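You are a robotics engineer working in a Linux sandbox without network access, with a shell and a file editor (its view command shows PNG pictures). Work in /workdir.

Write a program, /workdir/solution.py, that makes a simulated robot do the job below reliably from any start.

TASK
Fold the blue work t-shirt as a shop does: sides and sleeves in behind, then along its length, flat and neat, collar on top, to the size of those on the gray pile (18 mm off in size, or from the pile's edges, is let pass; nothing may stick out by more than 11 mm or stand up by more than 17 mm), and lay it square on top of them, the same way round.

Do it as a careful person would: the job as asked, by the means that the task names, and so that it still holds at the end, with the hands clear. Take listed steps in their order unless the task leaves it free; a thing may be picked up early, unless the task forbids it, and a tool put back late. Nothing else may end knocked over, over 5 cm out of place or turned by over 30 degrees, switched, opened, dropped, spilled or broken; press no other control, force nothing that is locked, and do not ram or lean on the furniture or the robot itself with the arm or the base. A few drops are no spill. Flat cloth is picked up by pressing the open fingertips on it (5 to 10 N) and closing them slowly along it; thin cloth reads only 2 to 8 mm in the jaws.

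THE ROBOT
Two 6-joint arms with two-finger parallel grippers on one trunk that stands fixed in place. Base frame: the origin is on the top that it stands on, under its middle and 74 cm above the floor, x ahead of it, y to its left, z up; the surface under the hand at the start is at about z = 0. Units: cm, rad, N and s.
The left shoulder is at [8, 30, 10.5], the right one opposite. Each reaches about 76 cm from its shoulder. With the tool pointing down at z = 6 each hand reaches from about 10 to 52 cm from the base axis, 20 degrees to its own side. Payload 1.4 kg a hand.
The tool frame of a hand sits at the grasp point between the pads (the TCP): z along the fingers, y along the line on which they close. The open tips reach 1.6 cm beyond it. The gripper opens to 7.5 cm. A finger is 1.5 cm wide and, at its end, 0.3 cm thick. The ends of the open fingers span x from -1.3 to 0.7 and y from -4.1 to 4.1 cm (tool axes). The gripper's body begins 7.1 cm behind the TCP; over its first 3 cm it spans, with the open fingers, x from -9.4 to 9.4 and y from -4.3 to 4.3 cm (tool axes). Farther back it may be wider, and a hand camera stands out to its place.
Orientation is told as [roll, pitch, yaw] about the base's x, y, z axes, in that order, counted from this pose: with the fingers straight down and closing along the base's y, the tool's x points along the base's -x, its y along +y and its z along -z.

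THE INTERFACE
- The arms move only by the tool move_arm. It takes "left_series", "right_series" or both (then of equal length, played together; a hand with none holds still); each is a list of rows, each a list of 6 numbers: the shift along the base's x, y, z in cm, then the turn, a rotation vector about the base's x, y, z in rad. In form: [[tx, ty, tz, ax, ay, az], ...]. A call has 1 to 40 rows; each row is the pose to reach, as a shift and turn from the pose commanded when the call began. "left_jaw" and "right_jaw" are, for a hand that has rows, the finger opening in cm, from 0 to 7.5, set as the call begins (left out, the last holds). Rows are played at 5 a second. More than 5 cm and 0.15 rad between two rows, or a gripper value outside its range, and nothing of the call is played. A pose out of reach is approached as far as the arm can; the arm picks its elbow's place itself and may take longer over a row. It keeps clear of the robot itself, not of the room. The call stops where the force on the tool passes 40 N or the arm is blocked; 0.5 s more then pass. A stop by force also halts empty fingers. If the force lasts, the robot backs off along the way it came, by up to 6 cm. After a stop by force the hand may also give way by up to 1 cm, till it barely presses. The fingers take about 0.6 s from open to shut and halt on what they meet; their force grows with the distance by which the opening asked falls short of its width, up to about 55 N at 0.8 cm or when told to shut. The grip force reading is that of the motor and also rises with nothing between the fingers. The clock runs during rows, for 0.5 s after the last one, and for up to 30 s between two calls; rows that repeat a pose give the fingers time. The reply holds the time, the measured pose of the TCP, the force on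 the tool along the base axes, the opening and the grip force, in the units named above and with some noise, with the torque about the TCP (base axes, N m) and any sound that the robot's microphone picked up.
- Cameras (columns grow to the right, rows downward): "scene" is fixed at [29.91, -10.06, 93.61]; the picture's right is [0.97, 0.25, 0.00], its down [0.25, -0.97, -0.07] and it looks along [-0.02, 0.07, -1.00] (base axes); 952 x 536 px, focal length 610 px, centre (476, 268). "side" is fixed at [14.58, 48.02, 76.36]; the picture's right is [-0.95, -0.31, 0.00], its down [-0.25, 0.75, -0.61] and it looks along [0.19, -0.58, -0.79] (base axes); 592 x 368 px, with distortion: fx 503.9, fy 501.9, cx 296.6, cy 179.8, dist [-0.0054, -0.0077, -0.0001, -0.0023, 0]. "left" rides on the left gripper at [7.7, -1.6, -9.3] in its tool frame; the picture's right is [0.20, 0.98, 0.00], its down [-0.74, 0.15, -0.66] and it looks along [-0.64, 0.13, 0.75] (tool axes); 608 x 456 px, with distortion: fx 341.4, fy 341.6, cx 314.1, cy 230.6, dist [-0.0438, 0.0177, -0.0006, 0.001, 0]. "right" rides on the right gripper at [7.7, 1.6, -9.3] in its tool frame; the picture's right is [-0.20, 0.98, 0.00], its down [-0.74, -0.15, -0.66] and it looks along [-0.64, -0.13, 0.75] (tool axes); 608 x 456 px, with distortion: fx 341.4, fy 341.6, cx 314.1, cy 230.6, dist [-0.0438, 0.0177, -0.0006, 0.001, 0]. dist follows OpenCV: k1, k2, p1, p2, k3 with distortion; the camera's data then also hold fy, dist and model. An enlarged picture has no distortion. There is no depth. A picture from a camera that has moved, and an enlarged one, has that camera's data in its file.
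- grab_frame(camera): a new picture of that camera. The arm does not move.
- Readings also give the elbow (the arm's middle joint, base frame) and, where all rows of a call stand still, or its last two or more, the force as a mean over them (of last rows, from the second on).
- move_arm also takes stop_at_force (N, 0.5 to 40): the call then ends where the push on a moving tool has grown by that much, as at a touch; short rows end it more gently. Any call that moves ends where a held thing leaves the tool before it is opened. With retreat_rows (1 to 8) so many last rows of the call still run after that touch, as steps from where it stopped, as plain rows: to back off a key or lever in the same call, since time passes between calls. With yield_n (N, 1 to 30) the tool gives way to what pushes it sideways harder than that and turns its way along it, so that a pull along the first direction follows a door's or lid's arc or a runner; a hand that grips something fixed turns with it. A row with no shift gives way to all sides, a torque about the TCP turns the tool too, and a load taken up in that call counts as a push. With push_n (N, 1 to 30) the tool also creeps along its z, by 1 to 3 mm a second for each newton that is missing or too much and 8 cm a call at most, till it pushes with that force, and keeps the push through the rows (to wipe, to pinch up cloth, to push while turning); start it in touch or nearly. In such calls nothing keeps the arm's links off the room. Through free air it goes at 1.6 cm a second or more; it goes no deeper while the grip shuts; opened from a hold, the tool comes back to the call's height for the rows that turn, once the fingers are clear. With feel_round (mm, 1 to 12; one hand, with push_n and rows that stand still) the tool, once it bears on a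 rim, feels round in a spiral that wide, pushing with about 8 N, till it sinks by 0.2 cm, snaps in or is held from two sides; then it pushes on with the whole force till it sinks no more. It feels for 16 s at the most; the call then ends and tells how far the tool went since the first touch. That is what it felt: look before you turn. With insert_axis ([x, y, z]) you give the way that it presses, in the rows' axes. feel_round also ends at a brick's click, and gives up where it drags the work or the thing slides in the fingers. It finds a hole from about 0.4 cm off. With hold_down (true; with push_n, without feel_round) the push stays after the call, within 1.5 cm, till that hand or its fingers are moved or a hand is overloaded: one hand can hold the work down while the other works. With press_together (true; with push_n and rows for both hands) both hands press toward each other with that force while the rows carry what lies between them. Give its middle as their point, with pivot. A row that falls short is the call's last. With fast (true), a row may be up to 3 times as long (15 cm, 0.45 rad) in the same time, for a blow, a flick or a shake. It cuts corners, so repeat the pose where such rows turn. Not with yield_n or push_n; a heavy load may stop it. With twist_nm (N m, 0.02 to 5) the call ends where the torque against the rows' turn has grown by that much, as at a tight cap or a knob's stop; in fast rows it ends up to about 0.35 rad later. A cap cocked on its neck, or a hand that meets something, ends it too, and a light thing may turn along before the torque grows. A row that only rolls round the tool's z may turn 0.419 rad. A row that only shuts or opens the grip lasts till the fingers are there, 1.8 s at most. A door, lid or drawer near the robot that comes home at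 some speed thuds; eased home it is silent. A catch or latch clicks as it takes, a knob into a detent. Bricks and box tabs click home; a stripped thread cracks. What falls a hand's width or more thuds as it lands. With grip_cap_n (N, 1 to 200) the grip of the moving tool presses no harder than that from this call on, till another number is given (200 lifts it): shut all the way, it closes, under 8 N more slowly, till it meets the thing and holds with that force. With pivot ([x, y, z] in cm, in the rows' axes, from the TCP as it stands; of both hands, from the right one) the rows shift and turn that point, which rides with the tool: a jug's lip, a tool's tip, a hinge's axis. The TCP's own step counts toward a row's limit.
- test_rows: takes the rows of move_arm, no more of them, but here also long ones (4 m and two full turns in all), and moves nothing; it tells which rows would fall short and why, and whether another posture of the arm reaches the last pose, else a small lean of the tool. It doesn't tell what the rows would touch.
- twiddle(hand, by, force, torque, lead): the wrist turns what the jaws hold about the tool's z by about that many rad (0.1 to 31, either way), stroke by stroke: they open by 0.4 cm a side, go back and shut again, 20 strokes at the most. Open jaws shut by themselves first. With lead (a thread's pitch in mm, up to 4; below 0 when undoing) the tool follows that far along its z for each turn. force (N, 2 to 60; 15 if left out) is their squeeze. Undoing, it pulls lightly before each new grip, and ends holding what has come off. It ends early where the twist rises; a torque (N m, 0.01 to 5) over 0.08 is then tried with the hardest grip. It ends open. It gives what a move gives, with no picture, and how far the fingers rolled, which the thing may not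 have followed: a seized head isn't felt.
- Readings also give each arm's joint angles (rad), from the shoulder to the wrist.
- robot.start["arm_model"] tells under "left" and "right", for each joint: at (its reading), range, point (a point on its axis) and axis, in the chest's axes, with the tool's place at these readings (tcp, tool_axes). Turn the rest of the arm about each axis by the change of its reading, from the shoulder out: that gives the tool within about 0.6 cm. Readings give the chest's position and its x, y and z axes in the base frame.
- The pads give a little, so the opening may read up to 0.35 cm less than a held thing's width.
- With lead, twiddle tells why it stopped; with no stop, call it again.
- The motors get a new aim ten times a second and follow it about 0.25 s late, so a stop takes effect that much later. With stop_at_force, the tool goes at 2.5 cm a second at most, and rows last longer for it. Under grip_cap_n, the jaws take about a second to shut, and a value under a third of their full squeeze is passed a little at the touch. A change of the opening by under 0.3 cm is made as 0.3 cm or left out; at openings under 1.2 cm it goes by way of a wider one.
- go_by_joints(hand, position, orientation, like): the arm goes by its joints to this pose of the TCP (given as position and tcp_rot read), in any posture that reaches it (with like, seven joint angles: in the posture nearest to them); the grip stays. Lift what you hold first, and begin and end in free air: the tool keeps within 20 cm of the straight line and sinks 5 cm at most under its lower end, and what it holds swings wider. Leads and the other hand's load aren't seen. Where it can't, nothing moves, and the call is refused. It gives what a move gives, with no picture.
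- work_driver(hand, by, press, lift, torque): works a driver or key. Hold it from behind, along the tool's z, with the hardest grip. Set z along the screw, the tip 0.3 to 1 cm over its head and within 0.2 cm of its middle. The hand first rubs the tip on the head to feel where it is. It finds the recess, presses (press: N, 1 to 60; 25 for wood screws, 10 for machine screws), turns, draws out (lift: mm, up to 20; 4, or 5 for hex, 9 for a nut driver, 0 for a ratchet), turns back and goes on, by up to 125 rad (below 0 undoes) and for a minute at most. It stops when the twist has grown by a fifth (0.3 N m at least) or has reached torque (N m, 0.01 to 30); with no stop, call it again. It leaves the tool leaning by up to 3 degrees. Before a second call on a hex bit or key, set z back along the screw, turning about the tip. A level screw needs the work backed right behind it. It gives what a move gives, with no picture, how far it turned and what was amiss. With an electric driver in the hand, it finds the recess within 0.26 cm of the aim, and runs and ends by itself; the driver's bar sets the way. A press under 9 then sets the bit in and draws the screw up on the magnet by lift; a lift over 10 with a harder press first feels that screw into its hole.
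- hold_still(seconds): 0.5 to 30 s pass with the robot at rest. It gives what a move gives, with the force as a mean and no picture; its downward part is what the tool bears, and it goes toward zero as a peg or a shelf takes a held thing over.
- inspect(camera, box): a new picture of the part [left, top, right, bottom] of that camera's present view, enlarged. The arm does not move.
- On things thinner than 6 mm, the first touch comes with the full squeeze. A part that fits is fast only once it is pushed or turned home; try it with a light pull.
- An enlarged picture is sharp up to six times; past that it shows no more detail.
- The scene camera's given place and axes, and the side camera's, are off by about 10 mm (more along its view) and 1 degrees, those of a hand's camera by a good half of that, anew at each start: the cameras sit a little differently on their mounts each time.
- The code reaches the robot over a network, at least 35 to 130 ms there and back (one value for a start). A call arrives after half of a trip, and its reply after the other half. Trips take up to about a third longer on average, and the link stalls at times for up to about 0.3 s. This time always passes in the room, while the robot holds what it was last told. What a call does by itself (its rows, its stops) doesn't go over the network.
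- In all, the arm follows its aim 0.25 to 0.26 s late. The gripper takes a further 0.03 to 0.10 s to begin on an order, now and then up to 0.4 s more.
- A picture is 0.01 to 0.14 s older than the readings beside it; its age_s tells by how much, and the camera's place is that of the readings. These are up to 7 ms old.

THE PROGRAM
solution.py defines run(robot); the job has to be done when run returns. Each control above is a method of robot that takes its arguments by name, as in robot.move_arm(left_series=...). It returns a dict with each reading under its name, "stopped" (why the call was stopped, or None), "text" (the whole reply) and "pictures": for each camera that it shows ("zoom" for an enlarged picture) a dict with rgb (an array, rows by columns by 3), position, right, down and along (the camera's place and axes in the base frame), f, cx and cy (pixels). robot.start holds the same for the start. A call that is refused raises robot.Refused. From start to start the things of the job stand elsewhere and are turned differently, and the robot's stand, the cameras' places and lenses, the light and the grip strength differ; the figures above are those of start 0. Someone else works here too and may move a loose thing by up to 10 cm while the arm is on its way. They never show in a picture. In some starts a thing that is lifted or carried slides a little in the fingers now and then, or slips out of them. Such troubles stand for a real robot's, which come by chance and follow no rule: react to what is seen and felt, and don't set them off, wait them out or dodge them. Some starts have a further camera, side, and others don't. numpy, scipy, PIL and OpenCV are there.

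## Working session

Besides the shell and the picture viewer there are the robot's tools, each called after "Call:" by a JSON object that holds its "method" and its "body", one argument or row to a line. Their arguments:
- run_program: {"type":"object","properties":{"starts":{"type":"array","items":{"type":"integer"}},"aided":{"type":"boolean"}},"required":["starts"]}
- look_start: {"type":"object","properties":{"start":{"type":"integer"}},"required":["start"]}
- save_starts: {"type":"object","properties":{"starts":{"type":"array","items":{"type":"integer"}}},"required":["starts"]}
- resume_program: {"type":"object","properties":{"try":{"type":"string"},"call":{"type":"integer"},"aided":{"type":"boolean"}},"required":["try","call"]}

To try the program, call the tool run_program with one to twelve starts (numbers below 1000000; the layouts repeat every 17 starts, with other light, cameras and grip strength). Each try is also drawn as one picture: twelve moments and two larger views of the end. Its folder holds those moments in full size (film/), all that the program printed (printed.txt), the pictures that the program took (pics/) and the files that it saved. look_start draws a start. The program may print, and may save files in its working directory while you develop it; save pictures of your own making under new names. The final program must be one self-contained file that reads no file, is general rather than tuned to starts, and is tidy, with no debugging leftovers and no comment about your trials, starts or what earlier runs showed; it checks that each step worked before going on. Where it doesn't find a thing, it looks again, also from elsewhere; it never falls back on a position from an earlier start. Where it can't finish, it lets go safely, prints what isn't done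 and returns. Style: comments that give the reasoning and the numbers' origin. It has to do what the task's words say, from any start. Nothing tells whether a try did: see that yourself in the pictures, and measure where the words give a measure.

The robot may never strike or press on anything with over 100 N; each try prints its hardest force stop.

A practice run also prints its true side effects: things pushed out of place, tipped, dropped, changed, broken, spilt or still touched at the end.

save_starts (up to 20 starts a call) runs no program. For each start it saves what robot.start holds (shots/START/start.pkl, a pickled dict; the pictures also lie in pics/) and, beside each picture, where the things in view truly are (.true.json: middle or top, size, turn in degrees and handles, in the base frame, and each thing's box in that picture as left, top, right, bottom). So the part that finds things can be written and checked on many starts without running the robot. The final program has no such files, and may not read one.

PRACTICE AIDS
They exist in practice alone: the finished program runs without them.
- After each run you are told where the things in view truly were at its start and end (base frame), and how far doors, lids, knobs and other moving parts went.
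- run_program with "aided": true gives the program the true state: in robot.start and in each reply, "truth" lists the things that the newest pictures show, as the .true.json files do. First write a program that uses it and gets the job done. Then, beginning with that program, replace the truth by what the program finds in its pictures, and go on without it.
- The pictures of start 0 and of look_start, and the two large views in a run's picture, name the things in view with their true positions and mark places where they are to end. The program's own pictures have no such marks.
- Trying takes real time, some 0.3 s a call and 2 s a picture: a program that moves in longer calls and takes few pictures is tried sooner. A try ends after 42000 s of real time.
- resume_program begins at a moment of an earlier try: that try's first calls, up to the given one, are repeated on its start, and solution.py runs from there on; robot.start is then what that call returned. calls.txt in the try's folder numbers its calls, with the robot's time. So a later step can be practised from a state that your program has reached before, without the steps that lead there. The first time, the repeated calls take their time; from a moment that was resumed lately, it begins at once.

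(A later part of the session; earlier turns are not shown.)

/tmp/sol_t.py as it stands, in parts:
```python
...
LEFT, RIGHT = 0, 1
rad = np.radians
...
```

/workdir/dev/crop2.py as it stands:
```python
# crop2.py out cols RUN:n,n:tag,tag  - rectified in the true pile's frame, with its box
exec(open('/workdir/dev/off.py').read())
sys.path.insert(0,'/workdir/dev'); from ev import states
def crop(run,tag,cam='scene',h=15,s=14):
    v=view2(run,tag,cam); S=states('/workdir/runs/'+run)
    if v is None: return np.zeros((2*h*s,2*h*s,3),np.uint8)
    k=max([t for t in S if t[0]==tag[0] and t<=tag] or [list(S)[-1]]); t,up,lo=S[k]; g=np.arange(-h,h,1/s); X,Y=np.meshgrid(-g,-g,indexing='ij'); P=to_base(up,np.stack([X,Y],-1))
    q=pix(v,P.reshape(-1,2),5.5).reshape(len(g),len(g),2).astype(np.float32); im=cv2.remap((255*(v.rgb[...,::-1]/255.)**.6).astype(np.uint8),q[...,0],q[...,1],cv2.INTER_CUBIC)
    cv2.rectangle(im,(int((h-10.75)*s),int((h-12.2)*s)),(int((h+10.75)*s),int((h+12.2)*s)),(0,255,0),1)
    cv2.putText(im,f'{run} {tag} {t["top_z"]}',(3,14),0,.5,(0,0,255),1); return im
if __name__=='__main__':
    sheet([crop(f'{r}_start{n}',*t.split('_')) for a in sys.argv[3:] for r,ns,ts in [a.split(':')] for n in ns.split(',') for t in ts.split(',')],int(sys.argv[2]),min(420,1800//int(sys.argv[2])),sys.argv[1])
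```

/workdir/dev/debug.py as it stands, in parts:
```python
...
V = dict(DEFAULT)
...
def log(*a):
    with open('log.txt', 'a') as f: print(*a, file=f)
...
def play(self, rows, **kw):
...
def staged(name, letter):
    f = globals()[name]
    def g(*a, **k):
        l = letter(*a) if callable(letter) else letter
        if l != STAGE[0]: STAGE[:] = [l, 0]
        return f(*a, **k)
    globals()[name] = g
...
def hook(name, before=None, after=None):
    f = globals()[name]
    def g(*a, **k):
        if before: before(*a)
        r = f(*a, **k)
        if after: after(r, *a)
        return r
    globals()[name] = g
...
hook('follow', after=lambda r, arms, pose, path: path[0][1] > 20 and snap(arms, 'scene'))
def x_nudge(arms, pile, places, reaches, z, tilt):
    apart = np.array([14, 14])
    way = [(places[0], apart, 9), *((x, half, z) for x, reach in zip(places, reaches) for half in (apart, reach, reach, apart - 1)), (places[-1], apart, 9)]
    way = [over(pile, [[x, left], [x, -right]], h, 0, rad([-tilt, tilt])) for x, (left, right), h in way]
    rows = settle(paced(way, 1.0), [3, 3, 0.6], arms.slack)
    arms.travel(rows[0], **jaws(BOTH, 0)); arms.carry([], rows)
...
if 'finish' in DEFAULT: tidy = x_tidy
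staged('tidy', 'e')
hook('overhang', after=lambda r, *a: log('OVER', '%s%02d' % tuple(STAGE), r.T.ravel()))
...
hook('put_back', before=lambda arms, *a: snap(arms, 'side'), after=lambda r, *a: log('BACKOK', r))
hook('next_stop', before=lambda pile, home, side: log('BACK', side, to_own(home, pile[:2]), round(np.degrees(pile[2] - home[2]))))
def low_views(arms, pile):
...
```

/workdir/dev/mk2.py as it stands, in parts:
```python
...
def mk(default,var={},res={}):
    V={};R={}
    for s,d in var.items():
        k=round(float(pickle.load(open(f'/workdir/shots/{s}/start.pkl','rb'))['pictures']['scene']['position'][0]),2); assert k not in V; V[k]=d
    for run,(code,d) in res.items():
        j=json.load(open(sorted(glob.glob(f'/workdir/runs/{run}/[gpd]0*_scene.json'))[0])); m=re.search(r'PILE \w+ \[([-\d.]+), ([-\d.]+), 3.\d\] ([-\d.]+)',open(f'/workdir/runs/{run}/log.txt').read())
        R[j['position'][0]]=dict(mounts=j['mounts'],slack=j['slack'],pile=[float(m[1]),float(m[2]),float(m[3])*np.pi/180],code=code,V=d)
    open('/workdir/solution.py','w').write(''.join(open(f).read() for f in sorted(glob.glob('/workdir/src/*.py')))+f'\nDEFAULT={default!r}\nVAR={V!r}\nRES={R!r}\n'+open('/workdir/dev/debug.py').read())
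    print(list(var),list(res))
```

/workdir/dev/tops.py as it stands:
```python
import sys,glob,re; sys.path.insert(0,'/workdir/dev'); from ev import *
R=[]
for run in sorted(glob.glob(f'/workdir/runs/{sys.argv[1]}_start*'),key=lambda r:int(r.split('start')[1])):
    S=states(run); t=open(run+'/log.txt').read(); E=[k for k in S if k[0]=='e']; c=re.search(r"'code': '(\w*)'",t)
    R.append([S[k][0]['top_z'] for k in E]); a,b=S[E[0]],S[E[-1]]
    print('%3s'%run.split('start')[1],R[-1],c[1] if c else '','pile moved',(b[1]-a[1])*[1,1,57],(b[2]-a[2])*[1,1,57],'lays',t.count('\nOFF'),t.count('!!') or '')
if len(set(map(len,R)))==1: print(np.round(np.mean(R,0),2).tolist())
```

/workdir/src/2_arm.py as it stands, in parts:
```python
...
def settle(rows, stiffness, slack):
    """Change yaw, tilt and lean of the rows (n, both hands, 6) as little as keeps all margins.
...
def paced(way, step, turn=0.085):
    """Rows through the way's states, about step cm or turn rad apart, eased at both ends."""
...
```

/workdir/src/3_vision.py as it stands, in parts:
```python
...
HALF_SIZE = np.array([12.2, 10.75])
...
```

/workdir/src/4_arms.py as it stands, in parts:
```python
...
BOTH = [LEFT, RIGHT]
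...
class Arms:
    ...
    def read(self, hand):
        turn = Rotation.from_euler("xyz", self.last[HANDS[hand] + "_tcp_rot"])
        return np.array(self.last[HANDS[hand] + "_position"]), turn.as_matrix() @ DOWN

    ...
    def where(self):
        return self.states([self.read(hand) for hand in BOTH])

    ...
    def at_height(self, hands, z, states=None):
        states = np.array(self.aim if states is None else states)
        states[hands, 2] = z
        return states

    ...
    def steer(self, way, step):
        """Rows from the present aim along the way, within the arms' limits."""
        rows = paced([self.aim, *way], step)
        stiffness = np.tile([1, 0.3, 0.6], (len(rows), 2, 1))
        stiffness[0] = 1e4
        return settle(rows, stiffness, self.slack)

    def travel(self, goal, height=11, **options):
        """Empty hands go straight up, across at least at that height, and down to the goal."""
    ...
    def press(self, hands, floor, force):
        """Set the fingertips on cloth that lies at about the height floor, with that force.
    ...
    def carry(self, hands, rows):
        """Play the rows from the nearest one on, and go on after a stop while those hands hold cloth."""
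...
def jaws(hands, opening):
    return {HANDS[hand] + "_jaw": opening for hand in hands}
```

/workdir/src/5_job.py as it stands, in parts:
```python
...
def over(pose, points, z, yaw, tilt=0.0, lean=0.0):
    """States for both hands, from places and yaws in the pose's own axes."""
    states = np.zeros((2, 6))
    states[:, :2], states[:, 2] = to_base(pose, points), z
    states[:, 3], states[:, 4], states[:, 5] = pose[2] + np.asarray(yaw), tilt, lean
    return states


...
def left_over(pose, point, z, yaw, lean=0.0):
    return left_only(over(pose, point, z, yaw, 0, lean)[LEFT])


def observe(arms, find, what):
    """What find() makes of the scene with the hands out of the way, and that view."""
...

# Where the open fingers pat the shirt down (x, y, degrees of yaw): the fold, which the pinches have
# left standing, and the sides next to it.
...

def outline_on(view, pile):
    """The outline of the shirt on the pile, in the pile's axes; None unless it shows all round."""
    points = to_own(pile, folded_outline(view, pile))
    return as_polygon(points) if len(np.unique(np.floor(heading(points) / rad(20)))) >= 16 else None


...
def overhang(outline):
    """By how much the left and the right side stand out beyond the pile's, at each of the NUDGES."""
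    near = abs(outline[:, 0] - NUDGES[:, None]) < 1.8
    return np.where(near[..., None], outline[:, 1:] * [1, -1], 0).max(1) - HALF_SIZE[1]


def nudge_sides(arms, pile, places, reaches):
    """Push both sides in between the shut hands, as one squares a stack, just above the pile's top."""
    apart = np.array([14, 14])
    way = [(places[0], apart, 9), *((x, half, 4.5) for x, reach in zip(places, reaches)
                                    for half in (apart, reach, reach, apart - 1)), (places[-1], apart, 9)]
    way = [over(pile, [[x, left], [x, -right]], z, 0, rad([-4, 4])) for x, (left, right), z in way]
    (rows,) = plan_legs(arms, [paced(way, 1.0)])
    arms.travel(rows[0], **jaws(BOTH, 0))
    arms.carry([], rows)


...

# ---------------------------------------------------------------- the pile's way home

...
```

```bash
cd /workdir; python3 - <<'EOF'
p='src/5_job.py'; s=open(p).read()
a=s.index("# Where the open fingers pat the shirt down"); b=s.index("def outline_on")
s=s[:a]+'''# Where the open fingers pat the shirt down (x, y, degrees of yaw): along the fold, which the
# pinches leave standing, and along the sides, which the nudges raise.
FOLD_PATS = [(6, 8, -90), (6, -8, -90), (10, 4, 0), (10, -4, 0), (2.5, 8, -90), (2.5, -8, -90)]
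SIDE_PATS = [(-4, 8, -90), (-4, -8, -90)]
NUDGES = np.array([-3, -6, -8.5, -11])    # where the sides are nudged in, along the half that has spread
SPRING = 1.3                              # by which a nudged side comes back out


'''+s[b:]
a=s.index("def nudge_sides"); b=s.index("# ---------------------------------------------------------------- the pile's way home")
s=s[:a]+'''def nudge_sides(arms, pile, out, depths):
    """Push in what stands out, between the shut hands and just above the pile, as one squares a stack.

    Across from it the other hand stays a little clear, unless that side stands out too.
    """
    wide = out > 0.2
    if not wide.any():
        return
    reaches = HALF_SIZE[1] + np.where(wide, -depths, np.maximum(out, -1) + 0.8)
    places, reaches, apart = NUDGES[wide.any(1)], reaches[wide.any(1)], np.array([14, 14])
    way = [(places[0], apart, 9), *((x, half, 4.5) for x, reach in zip(places, reaches)
                                    for half in (apart, reach, reach, apart - 1)), (places[-1], apart, 9)]
    way = [over(pile, [[x, left], [x, -right]], z, 0, rad([-4, 4])) for x, (left, right), z in way]
    rows = settle(paced(way, 1.0), [3, 3, 0.6], arms.slack)
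    arms.travel(rows[0], **jaws(BOTH, 0))
    arms.carry([], rows)


def pat_flat(arms, pile, pats):
    for x, y, yaw in pats:
        start = settle([left_over(pile, [x, y], 10, rad(yaw))], [3, 1e4, 0.3], arms.slack)[0]
        arms.travel(start, **jaws([LEFT], 7.5))
        arms.press([LEFT], 5.2, 8)
        arms.play(arms.steer([arms.at_height([LEFT], 10)], 2.5))


def tidy(arms, pile):
    """Square the sides and pat the shirt flat, and return its outline.

    A nudge raises the cloth and a pat spreads it, so they take turns and the last nudge is light.
    """
    def look():
        return observe(arms, lambda view: outline_on(view, pile), "the shirt on the pile")[0]

    nudge_sides(arms, pile, overhang(look()), SPRING)
    out = overhang(look())
    depths = SPRING + np.clip(out, 0, 1)    # what still stands out springs back farther
    nudge_sides(arms, pile, out, depths)
    for pats, lighter in ((FOLD_PATS, 0), (SIDE_PATS, 0.3)):
        pat_flat(arms, pile, pats)
        nudge_sides(arms, pile, overhang(look()), depths - lighter)
    return look()


'''+s[b:]
open(p,'w').write(s)
p='dev/debug.py'; s=open(p).read()
a=s.index("def x_nudge"); b=s.index("staged('tidy', 'e')")
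s=s[:a]+'''_tidy = tidy
def tidy(arms, pile):
    outline = _tidy(arms, pile)
    for pats in V.get('extra', []):
        pat_flat(arms, pile, pats); outline = observe(arms, lambda view: outline_on(view, pile), "the shirt on the pile")[0]
    return outline
hook('pat_flat', before=lambda *a: log('PAT', a[2]))
'''+s[b:]
s=s.replace("hook('next_stop', before=lambda pile, home, side:","hook('next_stop', before=lambda pile, home, side, *a:")
open(p,'w').write(s)
EOF
cat > /tmp/mk.py <<'EOF'
import sys; sys.path.insert(0,'/workdir/dev'); from mk2 import mk
X=[[(10,0,0)],[(6,4,-90),(6,-4,-90)],[(7,0,-90)],[(-1,4,-90),(-1,-4,-90)]]
if __name__=='__main__':
    mk(dict(extra=X),{},{})
EOF
python3 /tmp/mk.py; cp /tmp/mk.py dev/mk038.py; mkdir -p /tmp/dry; cd /tmp/dry; timeout 250 python3 /workdir/dev/fake3.py 2 10 2>&1 | tail; timeout 250 python3 /workdir/dev/fake2.py 0 2>&1 | tail -5
```

```text
[] []
Done: the folded shirt lies on the pile.
2 t 378 cpu 11.8 BESIDE [39.5  13.48 -3.  ] strip [ 38.98 -17.52   3.87] BACK 1 [ 7.42 24.26] 10 BACK 1 [ 6.89 10.87] -17 JUDGE [-0.48  0.52  0.08  0.96] JUDGE [-0.48  0.52  0.08  0.96] JUDGE [-0.48  0.52  0.08  0.96] JUDGE [-0.48  0.52  0.08  0.96] JUDGE [-0.48  0.52  0.08  0.96] JUDGE [-0.48  0.52  0.08  0.96] JUDGE [-0.48  0.52  0.08  0.96] JUDGE [-0.48  0.52  0.08  0.96] JUDGE [-0.48  0.52  0.08  0.96] BACK -1 [-12.28 -22.2 ] -8 BACK -1 [ -5.74 -10.82] -56 BACK -1 [0.47 0.86] -1 BACKOK True
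Done: the folded shirt lies on the pile.
10 t 384 cpu 11.9 BESIDE [38.   13.51 -3.  ] strip [ 39.02 -17.49   4.08] BACK 1 [-3.14 24.71] -19 BACK 1 [-3.73 11.75] 16 JUDGE [-0.62  0.61  0.13  0.7 ] JUDGE [-0.62  0.61  0.13  0.7 ] JUDGE [-0.62  0.61  0.13  0.7 ] JUDGE [-0.62  0.61  0.13  0.7 ] JUDGE [-0.62  0.61  0.13  0.7 ] JUDGE [-0.62  0.61  0.13  0.7 ] JUDGE [-0.62  0.61  0.13  0.7 ] JUDGE [-0.62  0.61  0.13  0.7 ] JUDGE [-0.62  0.61  0.13  0.7 ] BACK -1 [ 11.4  -21.91] 16 BACK -1 [  4.4  -11.24] 48 BACK -1 [-0.45  0.41] -6 BACKOK True
Done: the folded shirt lies on the pile.
0 t 305 cpu 10.6 BESIDE [39.5 13.5 -3. ] strip [ 38.95 -17.5    4.04] BACK 1 [ 3.03 24.03] -7 BACK 1 [ 1.16 11.61] -11 JUDGE [-0.46 -1.39  0.02 -1.14] JUDGE [-0.46 -1.39  0.02 -1.14] JUDGE [-0.46 -1.39  0.02 -1.14] JUDGE [-0.46 -1.39  0.02 -1.14] JUDGE [-0.46 -1.39  0.02 -1.14] JUDGE [-0.46 -1.39  0.02 -1.14] JUDGE [-0.46 -1.39  0.02 -1.14] JUDGE [-0.46 -1.39  0.02 -1.14] JUDGE [-0.46 -1.39  0.02 -1.14] BACK -1 [  0.06 -24.65] 7 BACK -1 [ -0.78 -11.87] -4 BACK -1 [-0.79  0.74] -1 BACKOK True
```

Call:
{"method": "run_program", "body": {
  "starts": [35,36,37,38,39,42,43,45,46,47,48,50],
  "aided": true
}}

```text
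start 35: the program ran to its end; ended at 378 s after 180 calls; force stops 0; side effects: none; picture: runs/038_start35/film.png
truly, at the start (base frame, cm): blue work t-shirt middle [33.9, -8.8, 0.2], its own corners (two of the hem, then the upper outer ends) [[42.9, 21.7, 0.2], [8.3, 10.0, 0.3], [11.9, -29.5, 0.3], [63.9, -12.0, 0.3]], the middle of its top edge [41.0, -30.0, 0.2], 100% lying open; folded gray t-shirt middle [43.7, 41.5, 3.1], turned 109.0 degrees; folded gray t-shirt middle [42.8, 40.2, 1.0], turned 106.0 degrees; white wash tub middle [7.0, -56.0, 3.5], turned 90.0 degrees
truly, at the end (base frame, cm): blue work t-shirt middle [45.5, 41.9, 5.2], its own corners (two of the hem, then the upper outer ends) [[37.5, 29.1, 5.9], [31.3, 40.6, 4.6], [43.4, 37.1, 5.2], [39.0, 39.3, 5.2]], the middle of its top edge [34.4, 39.4, 5.1], 29% lying open; white wash tub middle [7.0, -56.0, 3.5], turned 90.0 degrees; folded gray t-shirt middle [44.6, 41.6, 3.1], turned 111.0 degrees; folded gray t-shirt middle [43.7, 41.0, 1.0], turned 111.0 degrees
Done: the folded shirt lies on the pile.

start 36: the program ran to its end; ended at 395 s after 185 calls; force stops 0; side effects: none; picture: runs/038_start36/film.png
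truly, at the start (base frame, cm): blue work t-shirt middle [38.2, -10.4, 0.2], its own corners (two of the hem, then the upper outer ends) [[52.4, 18.0, 0.2], [16.4, 12.6, 0.3], [13.0, -27.0, 0.3], [67.2, -18.9, 0.3]], the middle of its top edge [41.5, -32.5, 0.2], 100% lying open; folded gray t-shirt middle [48.3, 37.5, 3.1], turned 97.0 degrees; folded gray t-shirt middle [47.1, 36.5, 1.0], turned 94.0 degrees; white wash tub middle [7.0, -56.0, 3.5], turned 90.0 degrees
truly, at the end (base frame, cm): blue work t-shirt middle [49.7, 37.1, 5.2], its own corners (two of the hem, then the upper outer ends) [[39.0, 28.0, 4.8], [36.6, 41.9, 4.8], [42.1, 35.6, 4.9], [46.3, 39.5, 4.7]], the middle of its top edge [37.9, 36.3, 5.6], 28% lying open; white wash tub middle [7.0, -56.0, 3.5], turned 90.0 degrees; folded gray t-shirt middle [48.8, 36.8, 3.1], turned 99.0 degrees; folded gray t-shirt middle [47.5, 35.8, 1.0], turned 99.0 degrees
Done: the folded shirt lies on the pile.

start 37: the program ran to its end; ended at 378 s after 174 calls; force stops 0; side effects: none; picture: runs/038_start37/film.png
truly, at the start (base frame, cm): blue work t-shirt middle [34.2, -31.6, 0.2], its own corners (two of the hem, then the upper outer ends) [[46.8, -2.5, 0.2], [11.1, -9.9, 0.3], [9.9, -49.6, 0.3], [63.6, -38.4, 0.3]], the middle of its top edge [38.7, -53.5, 0.2], 100% lying open; folded gray t-shirt middle [42.9, 24.5, 3.1], turned 76.0 degrees; folded gray t-shirt middle [42.0, 24.6, 1.0], turned 73.0 degrees
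truly, at the end (base frame, cm): blue work t-shirt middle [43.9, 22.9, 5.2], its own corners (two of the hem, then the upper outer ends) [[28.6, 18.6, 4.9], [33.8, 32.4, 4.6], [39.4, 21.2, 5.5], [40.3, 26.9, 4.7]], the middle of its top edge [32.7, 26.2, 4.7], 29% lying open; white wash tub middle [7.0, -76.0, 3.5], turned 90.0 degrees
Done: the folded shirt lies on the pile.

start 38: the program ran to its end; ended at 364 s after 175 calls; force stops 0; side effects: none; picture: runs/038_start38/film.png
truly, at the start (base frame, cm): blue work t-shirt middle [36.7, -12.1, 0.2], its own corners (two of the hem, then the upper outer ends) [[48.0, 17.6, 0.2], [12.6, 8.6, 0.3], [13.3, -31.1, 0.3], [66.4, -17.6, 0.3]], the middle of its top edge [42.3, -33.8, 0.2], 100% lying open; folded gray t-shirt middle [45.8, 37.7, 3.1], turned 83.0 degrees; folded gray t-shirt middle [44.9, 38.1, 1.0], turned 80.0 degrees; white wash tub middle [7.0, -56.0, 3.5], turned 90.0 degrees
truly, at the end (base frame, cm): blue work t-shirt middle [46.5, 36.1, 5.2], its own corners (two of the hem, then the upper outer ends) [[32.8, 32.2, 4.9], [34.7, 44.5, 5.1], [40.2, 35.0, 5.3], [44.2, 40.0, 4.7]], the middle of its top edge [35.0, 38.2, 4.9], 28% lying open; white wash tub middle [7.0, -56.0, 3.5], turned 90.0 degrees; folded gray t-shirt middle [46.1, 35.8, 3.1], turned 83.0 degrees; folded gray t-shirt middle [45.2, 36.8, 1.0], turned 83.0 degrees
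Done: the folded shirt lies on the pile.

start 39: the program ran to its end; ended at 396 s after 178 calls; force stops 0; side effects: none; picture: runs/038_start39/film.png
truly, at the start (base frame, cm): blue work t-shirt middle [35.9, -9.4, 0.2], its own corners (two of the hem, then the upper outer ends) [[46.1, 20.7, 0.2], [11.1, 10.5, 0.3], [13.0, -29.2, 0.2], [65.7, -13.9, 0.3]], the middle of its top edge [42.1, -30.9, 0.2], 100% lying open; folded gray t-shirt middle [41.1, 38.7, 3.1], turned 102.0 degrees; folded gray t-shirt middle [40.0, 37.4, 1.0], turned 99.0 degrees; white wash tub middle [7.0, -56.0, 3.5], turned 90.0 degrees
truly, at the end (base frame, cm): blue work t-shirt middle [42.5, 39.2, 5.2], its own corners (two of the hem, then the upper outer ends) [[32.7, 29.5, 4.5], [27.5, 44.1, 3.5], [37.6, 34.3, 5.3], [35.7, 41.5, 4.8]], the middle of its top edge [31.1, 37.9, 4.8], 29% lying open; white wash tub middle [7.0, -56.0, 3.5], turned 90.0 degrees; folded gray t-shirt middle [42.6, 38.3, 3.1], turned 104.0 degrees; folded gray t-shirt middle [41.5, 37.7, 1.0], turned 106.0 degrees
Done: the folded shirt lies on the pile.

start 42: the program ran to its end; ended at 370 s after 180 calls; force stops 0; side effects: none; picture: runs/038_start42/film.png
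truly, at the start (base frame, cm): blue work t-shirt middle [36.9, -7.3, 0.2], its own corners (two of the hem, then the upper outer ends) [[50.5, 21.4, 0.2], [14.5, 15.2, 0.3], [11.9, -24.4, 0.3], [66.0, -15.2, 0.3]], the middle of its top edge [40.6, -29.4, 0.2], 100% lying open; folded gray t-shirt middle [44.6, 41.4, 3.1], turned 118.0 degrees; folded gray t-shirt middle [44.0, 40.6, 1.0], turned 116.0 degrees; white wash tub middle [7.0, -56.0, 3.5], turned 90.0 degrees
truly, at the end (base frame, cm): blue work t-shirt middle [46.4, 42.4, 5.2], its own corners (two of the hem, then the upper outer ends) [[40.4, 30.1, 4.7], [33.1, 41.0, 4.6], [43.1, 35.9, 5.3], [39.8, 43.1, 5.1]], the middle of its top edge [36.2, 35.9, 4.5], 28% lying open; white wash tub middle [7.0, -56.0, 3.5], turned 90.0 degrees; folded gray t-shirt middle [45.6, 41.0, 3.1], turned 125.0 degrees; folded gray t-shirt middle [44.7, 40.1, 1.0], turned 125.0 degrees
Done: the folded shirt lies on the pile.

start 43: the program ran to its end; ended at 403 s after 182 calls; force stops 0; side effects: none; picture: runs/038_start43/film.png
truly, at the start (base frame, cm): blue work t-shirt middle [34.9, -9.5, 0.2], its own corners (two of the hem, then the upper outer ends) [[44.6, 20.8, 0.2], [9.7, 9.9, 0.3], [12.4, -29.7, 0.3], [64.8, -13.4, 0.3]], the middle of its top edge [41.5, -30.9, 0.2], 100% lying open; folded gray t-shirt middle [39.1, 40.1, 3.1], turned 84.0 degrees; folded gray t-shirt middle [38.1, 40.4, 1.0], turned 81.0 degrees; white wash tub middle [7.0, -56.0, 3.5], turned 90.0 degrees
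truly, at the end (base frame, cm): blue work t-shirt middle [40.5, 38.4, 5.1], its own corners (two of the hem, then the upper outer ends) [[26.7, 33.2, 5.5], [28.1, 43.8, 5.6], [34.1, 37.6, 5.1], [35.9, 42.7, 5.1]], the middle of its top edge [29.5, 41.0, 5.0], 29% lying open; white wash tub middle [7.0, -56.0, 3.5], turned 90.0 degrees; folded gray t-shirt middle [39.9, 38.0, 3.1], turned 86.0 degrees; folded gray t-shirt middle [39.2, 38.7, 1.0], turned 87.0 degrees
Done: the folded shirt lies on the pile.

start 45: the program ran to its end; ended at 360 s after 173 calls; force stops 0; side effects: none; picture: runs/038_start45/film.png
truly, at the start (base frame, cm): blue work t-shirt middle [34.0, -11.0, 0.2], its own corners (two of the hem, then the upper outer ends) [[42.9, 19.5, 0.2], [8.4, 7.8, 0.3], [12.1, -31.8, 0.3], [64.0, -14.2, 0.3]], the middle of its top edge [41.2, -32.2, 0.2], 100% lying open; folded gray t-shirt middle [45.2, 38.1, 3.1], turned 90.0 degrees; folded gray t-shirt middle [44.3, 37.7, 1.0], turned 87.0 degrees; white wash tub middle [7.0, -56.0, 3.5], turned 90.0 degrees
truly, at the end (base frame, cm): blue work t-shirt middle [46.7, 37.2, 5.1], its own corners (two of the hem, then the upper outer ends) [[34.5, 30.4, 4.7], [35.1, 42.1, 4.6], [37.7, 39.4, 5.0], [42.8, 39.4, 5.0]], the middle of its top edge [34.8, 40.1, 4.4], 28% lying open; white wash tub middle [7.0, -56.0, 3.5], turned 90.0 degrees; folded gray t-shirt middle [45.7, 36.6, 3.1], turned 89.0 degrees; folded gray t-shirt middle [44.9, 37.1, 1.0], turned 89.0 degrees
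Done: the folded shirt lies on the pile.

start 46: the program ran to its end; ended at 347 s after 170 calls; force stops 0; side effects: none; picture: runs/038_start46/film.png
truly, at the start (base frame, cm): blue work t-shirt middle [39.0, -6.6, 0.2], its own corners (two of the hem, then the upper outer ends) [[53.0, 21.9, 0.2], [17.0, 16.2, 0.3], [13.9, -23.4, 0.3], [68.1, -14.9, 0.3]], the middle of its top edge [42.5, -28.7, 0.2], 100% lying open; folded gray t-shirt middle [41.9, 39.7, 3.1], turned 105.0 degrees; folded gray t-shirt middle [40.8, 38.4, 1.0], turned 102.0 degrees; white wash tub middle [7.0, -56.0, 3.5], turned 90.0 degrees
truly, at the end (base frame, cm): blue work t-shirt middle [43.3, 38.8, 5.2], its own corners (two of the hem, then the upper outer ends) [[31.3, 31.3, 4.4], [30.3, 42.8, 5.1], [37.6, 35.0, 5.5], [39.6, 42.7, 5.1]], the middle of its top edge [32.3, 35.7, 4.9], 27% lying open; white wash tub middle [7.0, -56.0, 3.5], turned 90.0 degrees; folded gray t-shirt middle [42.3, 38.1, 3.1], turned 99.0 degrees; folded gray t-shirt middle [41.1, 37.1, 1.0], turned 99.0 degrees
Done: the folded shirt lies on the pile.

start 47: the program ran to its end; ended at 395 s after 178 calls; force stops 0; side effects: none; picture: runs/038_start47/film.png
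truly, at the start (base frame, cm): blue work t-shirt middle [38.6, -6.2, 0.2], its own corners (two of the hem, then the upper outer ends) [[53.8, 21.6, 0.2], [17.6, 17.6, 0.3], [12.7, -21.9, 0.3], [67.3, -15.7, 0.3]], the middle of its top edge [41.1, -28.5, 0.2], 100% lying open; folded gray t-shirt middle [45.8, 36.9, 3.1], turned 83.0 degrees; folded gray t-shirt middle [44.9, 37.2, 1.0], turned 80.0 degrees; white wash tub middle [7.0, -56.0, 3.5], turned 90.0 degrees
truly, at the end (base frame, cm): blue work t-shirt middle [47.2, 35.6, 5.1], its own corners (two of the hem, then the upper outer ends) [[33.4, 28.0, 5.0], [35.4, 44.4, 5.0], [41.6, 33.7, 5.2], [43.7, 41.4, 5.2]], the middle of its top edge [36.1, 39.2, 4.8], 29% lying open; white wash tub middle [7.0, -56.0, 3.5], turned 90.0 degrees; folded gray t-shirt middle [45.8, 36.0, 3.1], turned 80.0 degrees; folded gray t-shirt middle [44.9, 36.7, 1.0], turned 79.0 degrees
Done: the folded shirt lies on the pile.

start 48: the program ran to its end; ended at 382 s after 178 calls; force stops 0; side effects: none; picture: runs/038_start48/film.png
truly, at the start (base frame, cm): blue work t-shirt middle [34.1, -9.9, 0.2], its own corners (two of the hem, then the upper outer ends) [[43.1, 20.6, 0.2], [8.5, 8.9, 0.3], [12.1, -30.6, 0.3], [64.1, -13.1, 0.3]], the middle of its top edge [41.2, -31.1, 0.2], 100% lying open; folded gray t-shirt middle [46.9, 41.0, 3.1], turned 76.0 degrees; folded gray t-shirt middle [46.0, 41.2, 1.0], turned 74.0 degrees; white wash tub middle [7.0, -56.0, 3.5], turned 90.0 degrees
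truly, at the end (base frame, cm): blue work t-shirt middle [48.7, 40.9, 5.1], its own corners (two of the hem, then the upper outer ends) [[35.5, 35.3, 5.4], [37.6, 49.8, 4.7], [42.1, 38.6, 4.9], [44.7, 43.9, 4.7]], the middle of its top edge [36.9, 43.6, 4.6], 28% lying open; white wash tub middle [7.0, -56.0, 3.5], turned 90.0 degrees; folded gray t-shirt middle [47.9, 39.9, 3.1], turned 84.0 degrees; folded gray t-shirt middle [47.1, 40.9, 1.0], turned 83.0 degrees
Done: the folded shirt lies on the pile.

start 50: the program ran to its end; ended at 418 s after 189 calls; force stops 0; side effects: none; picture: runs/038_start50/film.png
truly, at the start (base frame, cm): blue work t-shirt middle [37.5, -7.6, 0.2], its own corners (two of the hem, then the upper outer ends) [[52.5, 20.3, 0.2], [16.3, 16.0, 0.3], [11.8, -23.4, 0.3], [66.3, -16.9, 0.3]], the middle of its top edge [40.2, -29.8, 0.2], 100% lying open; folded gray t-shirt middle [42.9, 43.2, 3.1], turned 116.0 degrees; folded gray t-shirt middle [42.2, 42.4, 1.0], turned 113.0 degrees; white wash tub middle [7.0, -56.0, 3.5], turned 90.0 degrees
truly, at the end (base frame, cm): blue work t-shirt middle [43.6, 44.8, 5.1], its own corners (two of the hem, then the upper outer ends) [[37.7, 31.5, 4.4], [30.0, 42.6, 2.7], [41.4, 39.2, 5.2], [38.1, 45.0, 4.7]], the middle of its top edge [33.8, 38.7, 4.3], 28% lying open; white wash tub middle [7.0, -56.0, 3.5], turned 90.0 degrees; folded gray t-shirt middle [45.6, 44.5, 3.1], turned 126.0 degrees; folded gray t-shirt middle [44.7, 43.3, 1.0], turned 127.0 degrees
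Done: the folded shirt lies on the pile.
```

```bash
cd /workdir; timeout 200 python3 dev/tops.py 038; timeout 200 python3 dev/ev.py 038 z01; for n in 35 36 37 38 39 42 43 45 46 47 48 50; do echo == $n $(grep -E "^OFF|TEXT|^LAYON" runs/038_start$n/log.txt | cut -c1-120) $(grep JUDGE runs/038_start$n/log.txt | sed -n '1p;5p'); done; timeout 300 python3 dev/crop2.py /tmp/m.png 4 038:35,36,37,38,39,42,43,45,46,47,48,50:e05
```

```text
 35 [8.9, 9.1, 8.1, 7.9, 8.3, 8.3, 8.3, 8.3, 8.3]  pile moved [ 0.0  0.0  0.0] [ 0.0  0.0  0.0] lays 1 
 36 [8.7, 8.8, 8.1, 7.7, 8.5, 8.4, 8.4, 8.4, 8.3]  pile moved [ 0.0  0.0  0.0] [ 0.0  0.0  0.0] lays 1 
 37 [8.1, 8.1, 7.2, 7.1, 7.1, 7.1, 7.2, 7.2, 7.1]  pile moved [ 0.1  0.0  0.0] [ 0.0  0.0  0.0] lays 2 
 38 [8.4, 8.4, 7.3, 7.2, 7.2, 7.2, 7.3, 7.3, 7.3]  pile moved [-0.1  0.0  0.0] [-0.1  0.0  0.0] lays 1 
 39 [7.8, 7.8, 7.3, 7.0, 7.1, 7.1, 7.1, 7.1, 7.0]  pile moved [ 0.0 -0.1  0.0] [-0.1 -0.1  0.0] lays 2 
 42 [7.8, 7.8, 7.3, 7.4, 7.4, 7.4, 7.4, 7.4, 7.4]  pile moved [ 0.0  0.0  0.0] [ 0.0  0.0  0.0] lays 1 
 43 [7.9, 7.9, 7.1, 7.2, 7.2, 7.2, 7.2, 7.2, 7.2]  pile moved [ 0.1 -0.2  0.0] [ 0.0 -0.2  1.0] lays 2 
 45 [8.7, 8.7, 7.7, 7.7, 7.7, 7.5, 7.5, 7.5, 6.9]  pile moved [ 0.0 -0.2  1.0] [-0.1 -0.3  1.0] lays 1 
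 46 [9.0, 8.9, 8.4, 7.7, 7.7, 7.7, 7.7, 7.7, 7.7]  pile moved [ 0.0  0.0  0.0] [ 0.0  0.0  0.0] lays 1 
 47 [7.9, 7.9, 7.1, 6.9, 7.2, 7.2, 7.2, 7.2, 7.1]  pile moved [ 0.1  0.6 -3.0] [ 0.1  0.5 -2.0] lays 1 
 48 [8.2, 8.2, 7.4, 7.1, 7.2, 7.2, 7.2, 7.2, 7.2]  pile moved [ 0.1 -0.6  3.0] [ 0.0 -0.7  2.0] lays 1 
 50 [8.0, 8.1, 7.2, 7.2, 7.2, 7.3, 7.3, 7.3, 7.2]  pile moved [-0.1  0.4 -3.0] [ 0.0  0.7 -3.0] lays 2 
[8.28, 8.31, 7.52, 7.34, 7.48, 7.47, 7.48, 7.48, 7.39]
 35 z01 sh [-12.2   8.3] [-10.2 -10.7] fold [ 11.3  10.8] [11.9 -8.5] neck [-10.3   1.6] hem [-11.1 -12.8] c [ 0.9 -0.0] a  4.9 top 8.2 | home 0.9 1.2   2 lo [-1.1 -0.2] 0
 36 z01 sh [-10.1  10.3] [-10.6 -10.4] fold [ 11.3   9.3] [12.0 -9.2] neck [-10.8   1.2] hem [-11.1 -11.3] c [ 0.9  0.2] a  0.3 top 8.2 | home 0.9 0.8   2 lo [-1.4 -0.8] 0
 37 z01 sh [-7.3 20.0] [-11.6  -1.1] fold [ 15.2  16.4] [10.6 -2.7] neck [-9.2 10.6] hem [-12.6  -8.6] c [ 2.3  8.3] a -9.5 top 7.1 | home 9.9 9.5   9 lo [-0.8  0.4] -1
 38 z01 sh [-11.0  11.2] [-11.5 -10.5] fold [ 11.9   9.4] [10.6 -9.7] neck [-11.3   1.0] hem [-12.8 -12.4] c [ 0.4  0.3] a -2.0 top 7.3 | home 1.9 1.3   0 lo [-1.0  0.9] 0
 39 z01 sh [-12.8  10.3] [-10.6 -10.1] fold [ 10.7   9.9] [11.6 -8.0] neck [-11.3   2.4] hem [-11.7 -13.2] c [ 0.1  0.9] a  3.3 top 7.0 | home 1.6 1.5   2 lo [-1.2 -0.3] 2
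 42 z01 sh [-8.3 12.3] [-9.7 -9.2] fold [ 13.0   8.7] [12.6 -8.2] neck [-10.6   1.2] hem [-10.5 -10.2] c [ 1.5  0.7] a -3.1 top 7.4 | home 1.1 0.9   7 lo [-1.3 -0.2] 0
 43 z01 sh [-11.2  10.5] [-11.4 -10.9] fold [ 11.8   8.9] [10.9 -9.5] neck [-10.6   2.3] hem [-12.8 -12.2] c [ 0.6  0.4] a -0.9 top 7.2 | home 2.2 2.0   2 lo [-0.7  0.6] 1
 45 z01 sh [-9.8 11.5] [ -9.6 -10.3] fold [ 12.1   7.5] [11.8 -8.8] neck [-11.0   3.3] hem [-11.1 -10.7] c [ 1.0  0.6] a -1.9 top 6.9 | home 1.6 0.8  -1 lo [-0.8  0.5] 0
 46 z01 sh [-10.4  10.5] [-10.1  -9.4] fold [ 12.1   9.6] [12.2 -8.2] neck [-10.3  -0.8] hem [-11.9 -11.1] c [ 1.1  0.5] a  0.6 top 7.7 | home 1.6 1.3  -6 lo [-1.3 -0.8] 0
 47 z01 sh [-10.9   8.9] [ -9.6 -12.4] fold [ 12.1   9.8] [12.5 -9.7] neck [-10.1   1.5] hem [-10.8 -11.7] c [ 1.4 -0.2] a  3.5 top 7.1 | home 0.9 0.5  -3 lo [-1.0  0.5] -1
 48 z01 sh [-10.0  11.6] [-11.6  -9.2] fold [ 11.9   9.8] [11.3 -8.8] neck [-11.3   2.5] hem [-11.9 -11.3] c [ 0.7  1.1] a -2.5 top 7.2 | home 1.5 1.1   8 lo [-0.9  0.9] -1
 50 z01 sh [-12.6  12.0] [-12.4 -11.0] fold [  9.6  11.0] [ 9.1 -8.1] neck [-13.0   2.2] hem [-14.0 -13.7] c [-1.4  1.4] a  1.1 top 7.2 | home 3.0 2.7  10 lo [-1.4 -0.4] 1
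== 35 LAYON [39.45 12.88 -3.08] OFF h01 [ 0.14 -0.38 0.08] JUDGE [ 0.41 1.33 0.32 -0.08] JUDGE [0.4 0.32 0.44 0.13]
== 36 LAYON [40.34 13.97 -0.27] OFF h01 [ 0.76 -0.48 -0.08] JUDGE [-0.59 1.79 0.07 1.85] JUDGE [-0.62 0.1 0.65 0.04]
== 37 LAYON [40.7 14.9 -5.27] OFF h01 [ 0.91 -0.48 0.04] OFF h02 [0.03 0.2 0.02] JUDGE [-0.06 0.67 0.08 0.74] JUDGE [-0.08 0.16 0.34 0.1 ]
== 38 LAYON [40.25 13.52 -2.71] OFF h01 [-0.08 0.33 0.05] JUDGE [-0.06 0.86 -0.12 0.74] JUDGE [0.02 0.08 0.02 0.07]
== 39 LAYON [40.48 15.46 1.56] OFF h01 [ 1.28 -0.02 0. ] OFF h02 [-0.18 -0.08 0.03] JUDGE [ 0.29 1.03 -0.44 0.55] JUDGE [ 0.42 0.18 -0.09 0.25]
== 42 LAYON [40.43 13.58 -2.61] OFF h01 [ 0.34 -0.36 -0.03] JUDGE [-0.27 0.48 0.53 0.19] JUDGE [-0.26 0.19 0.66 -0.16]
== 43 LAYON [38.75 13.93 -4.21] OFF h01 [ 1.08 -0.3 0.05] OFF h02 [ 0.03 -0.1 0.08] JUDGE [-0.05 1.66 0.34 0.31] JUDGE [-0.15 0.35 0.54 0.08]
== 45 LAYON [40.57 13.78 -1.26] OFF h01 [ 0.7 -0.23 0.02] JUDGE [-0.25 1. 1.31 0.37] JUDGE [-0.33 0.09 0.65 -0.35]
== 46 LAYON [40.45 14.17 -7. ] OFF h01 [ 0.27 0.15 -0.06] JUDGE [ 0.08 -0.71 0.04 0.28] JUDGE [ 0.03 -0.55 0.37 0.1 ]
== 47 LAYON [40.64 14.65 -6.92] OFF h01 [ 0.54 -0.56 0.02] JUDGE [-0.72 1.73 0.79 0.06] JUDGE [-0.64 0.84 1.12 0.3 ]
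== 48 LAYON [40.96 15.26 -1.63] OFF h01 [ 0.12 0.59 -0.05] JUDGE [-0.1 -0.49 0.75 1.23] JUDGE [ 0.07 0.06 0.31 -0.17]
== 50 LAYON [40.35 14.54 -0.31] OFF h01 [0.95 0.29 0. ] OFF h02 [-0.07 -0.35 0.03] JUDGE [-0.11 1.7 0.01 0.24] JUDGE [0.11 0.37 0.44 0.44]
```

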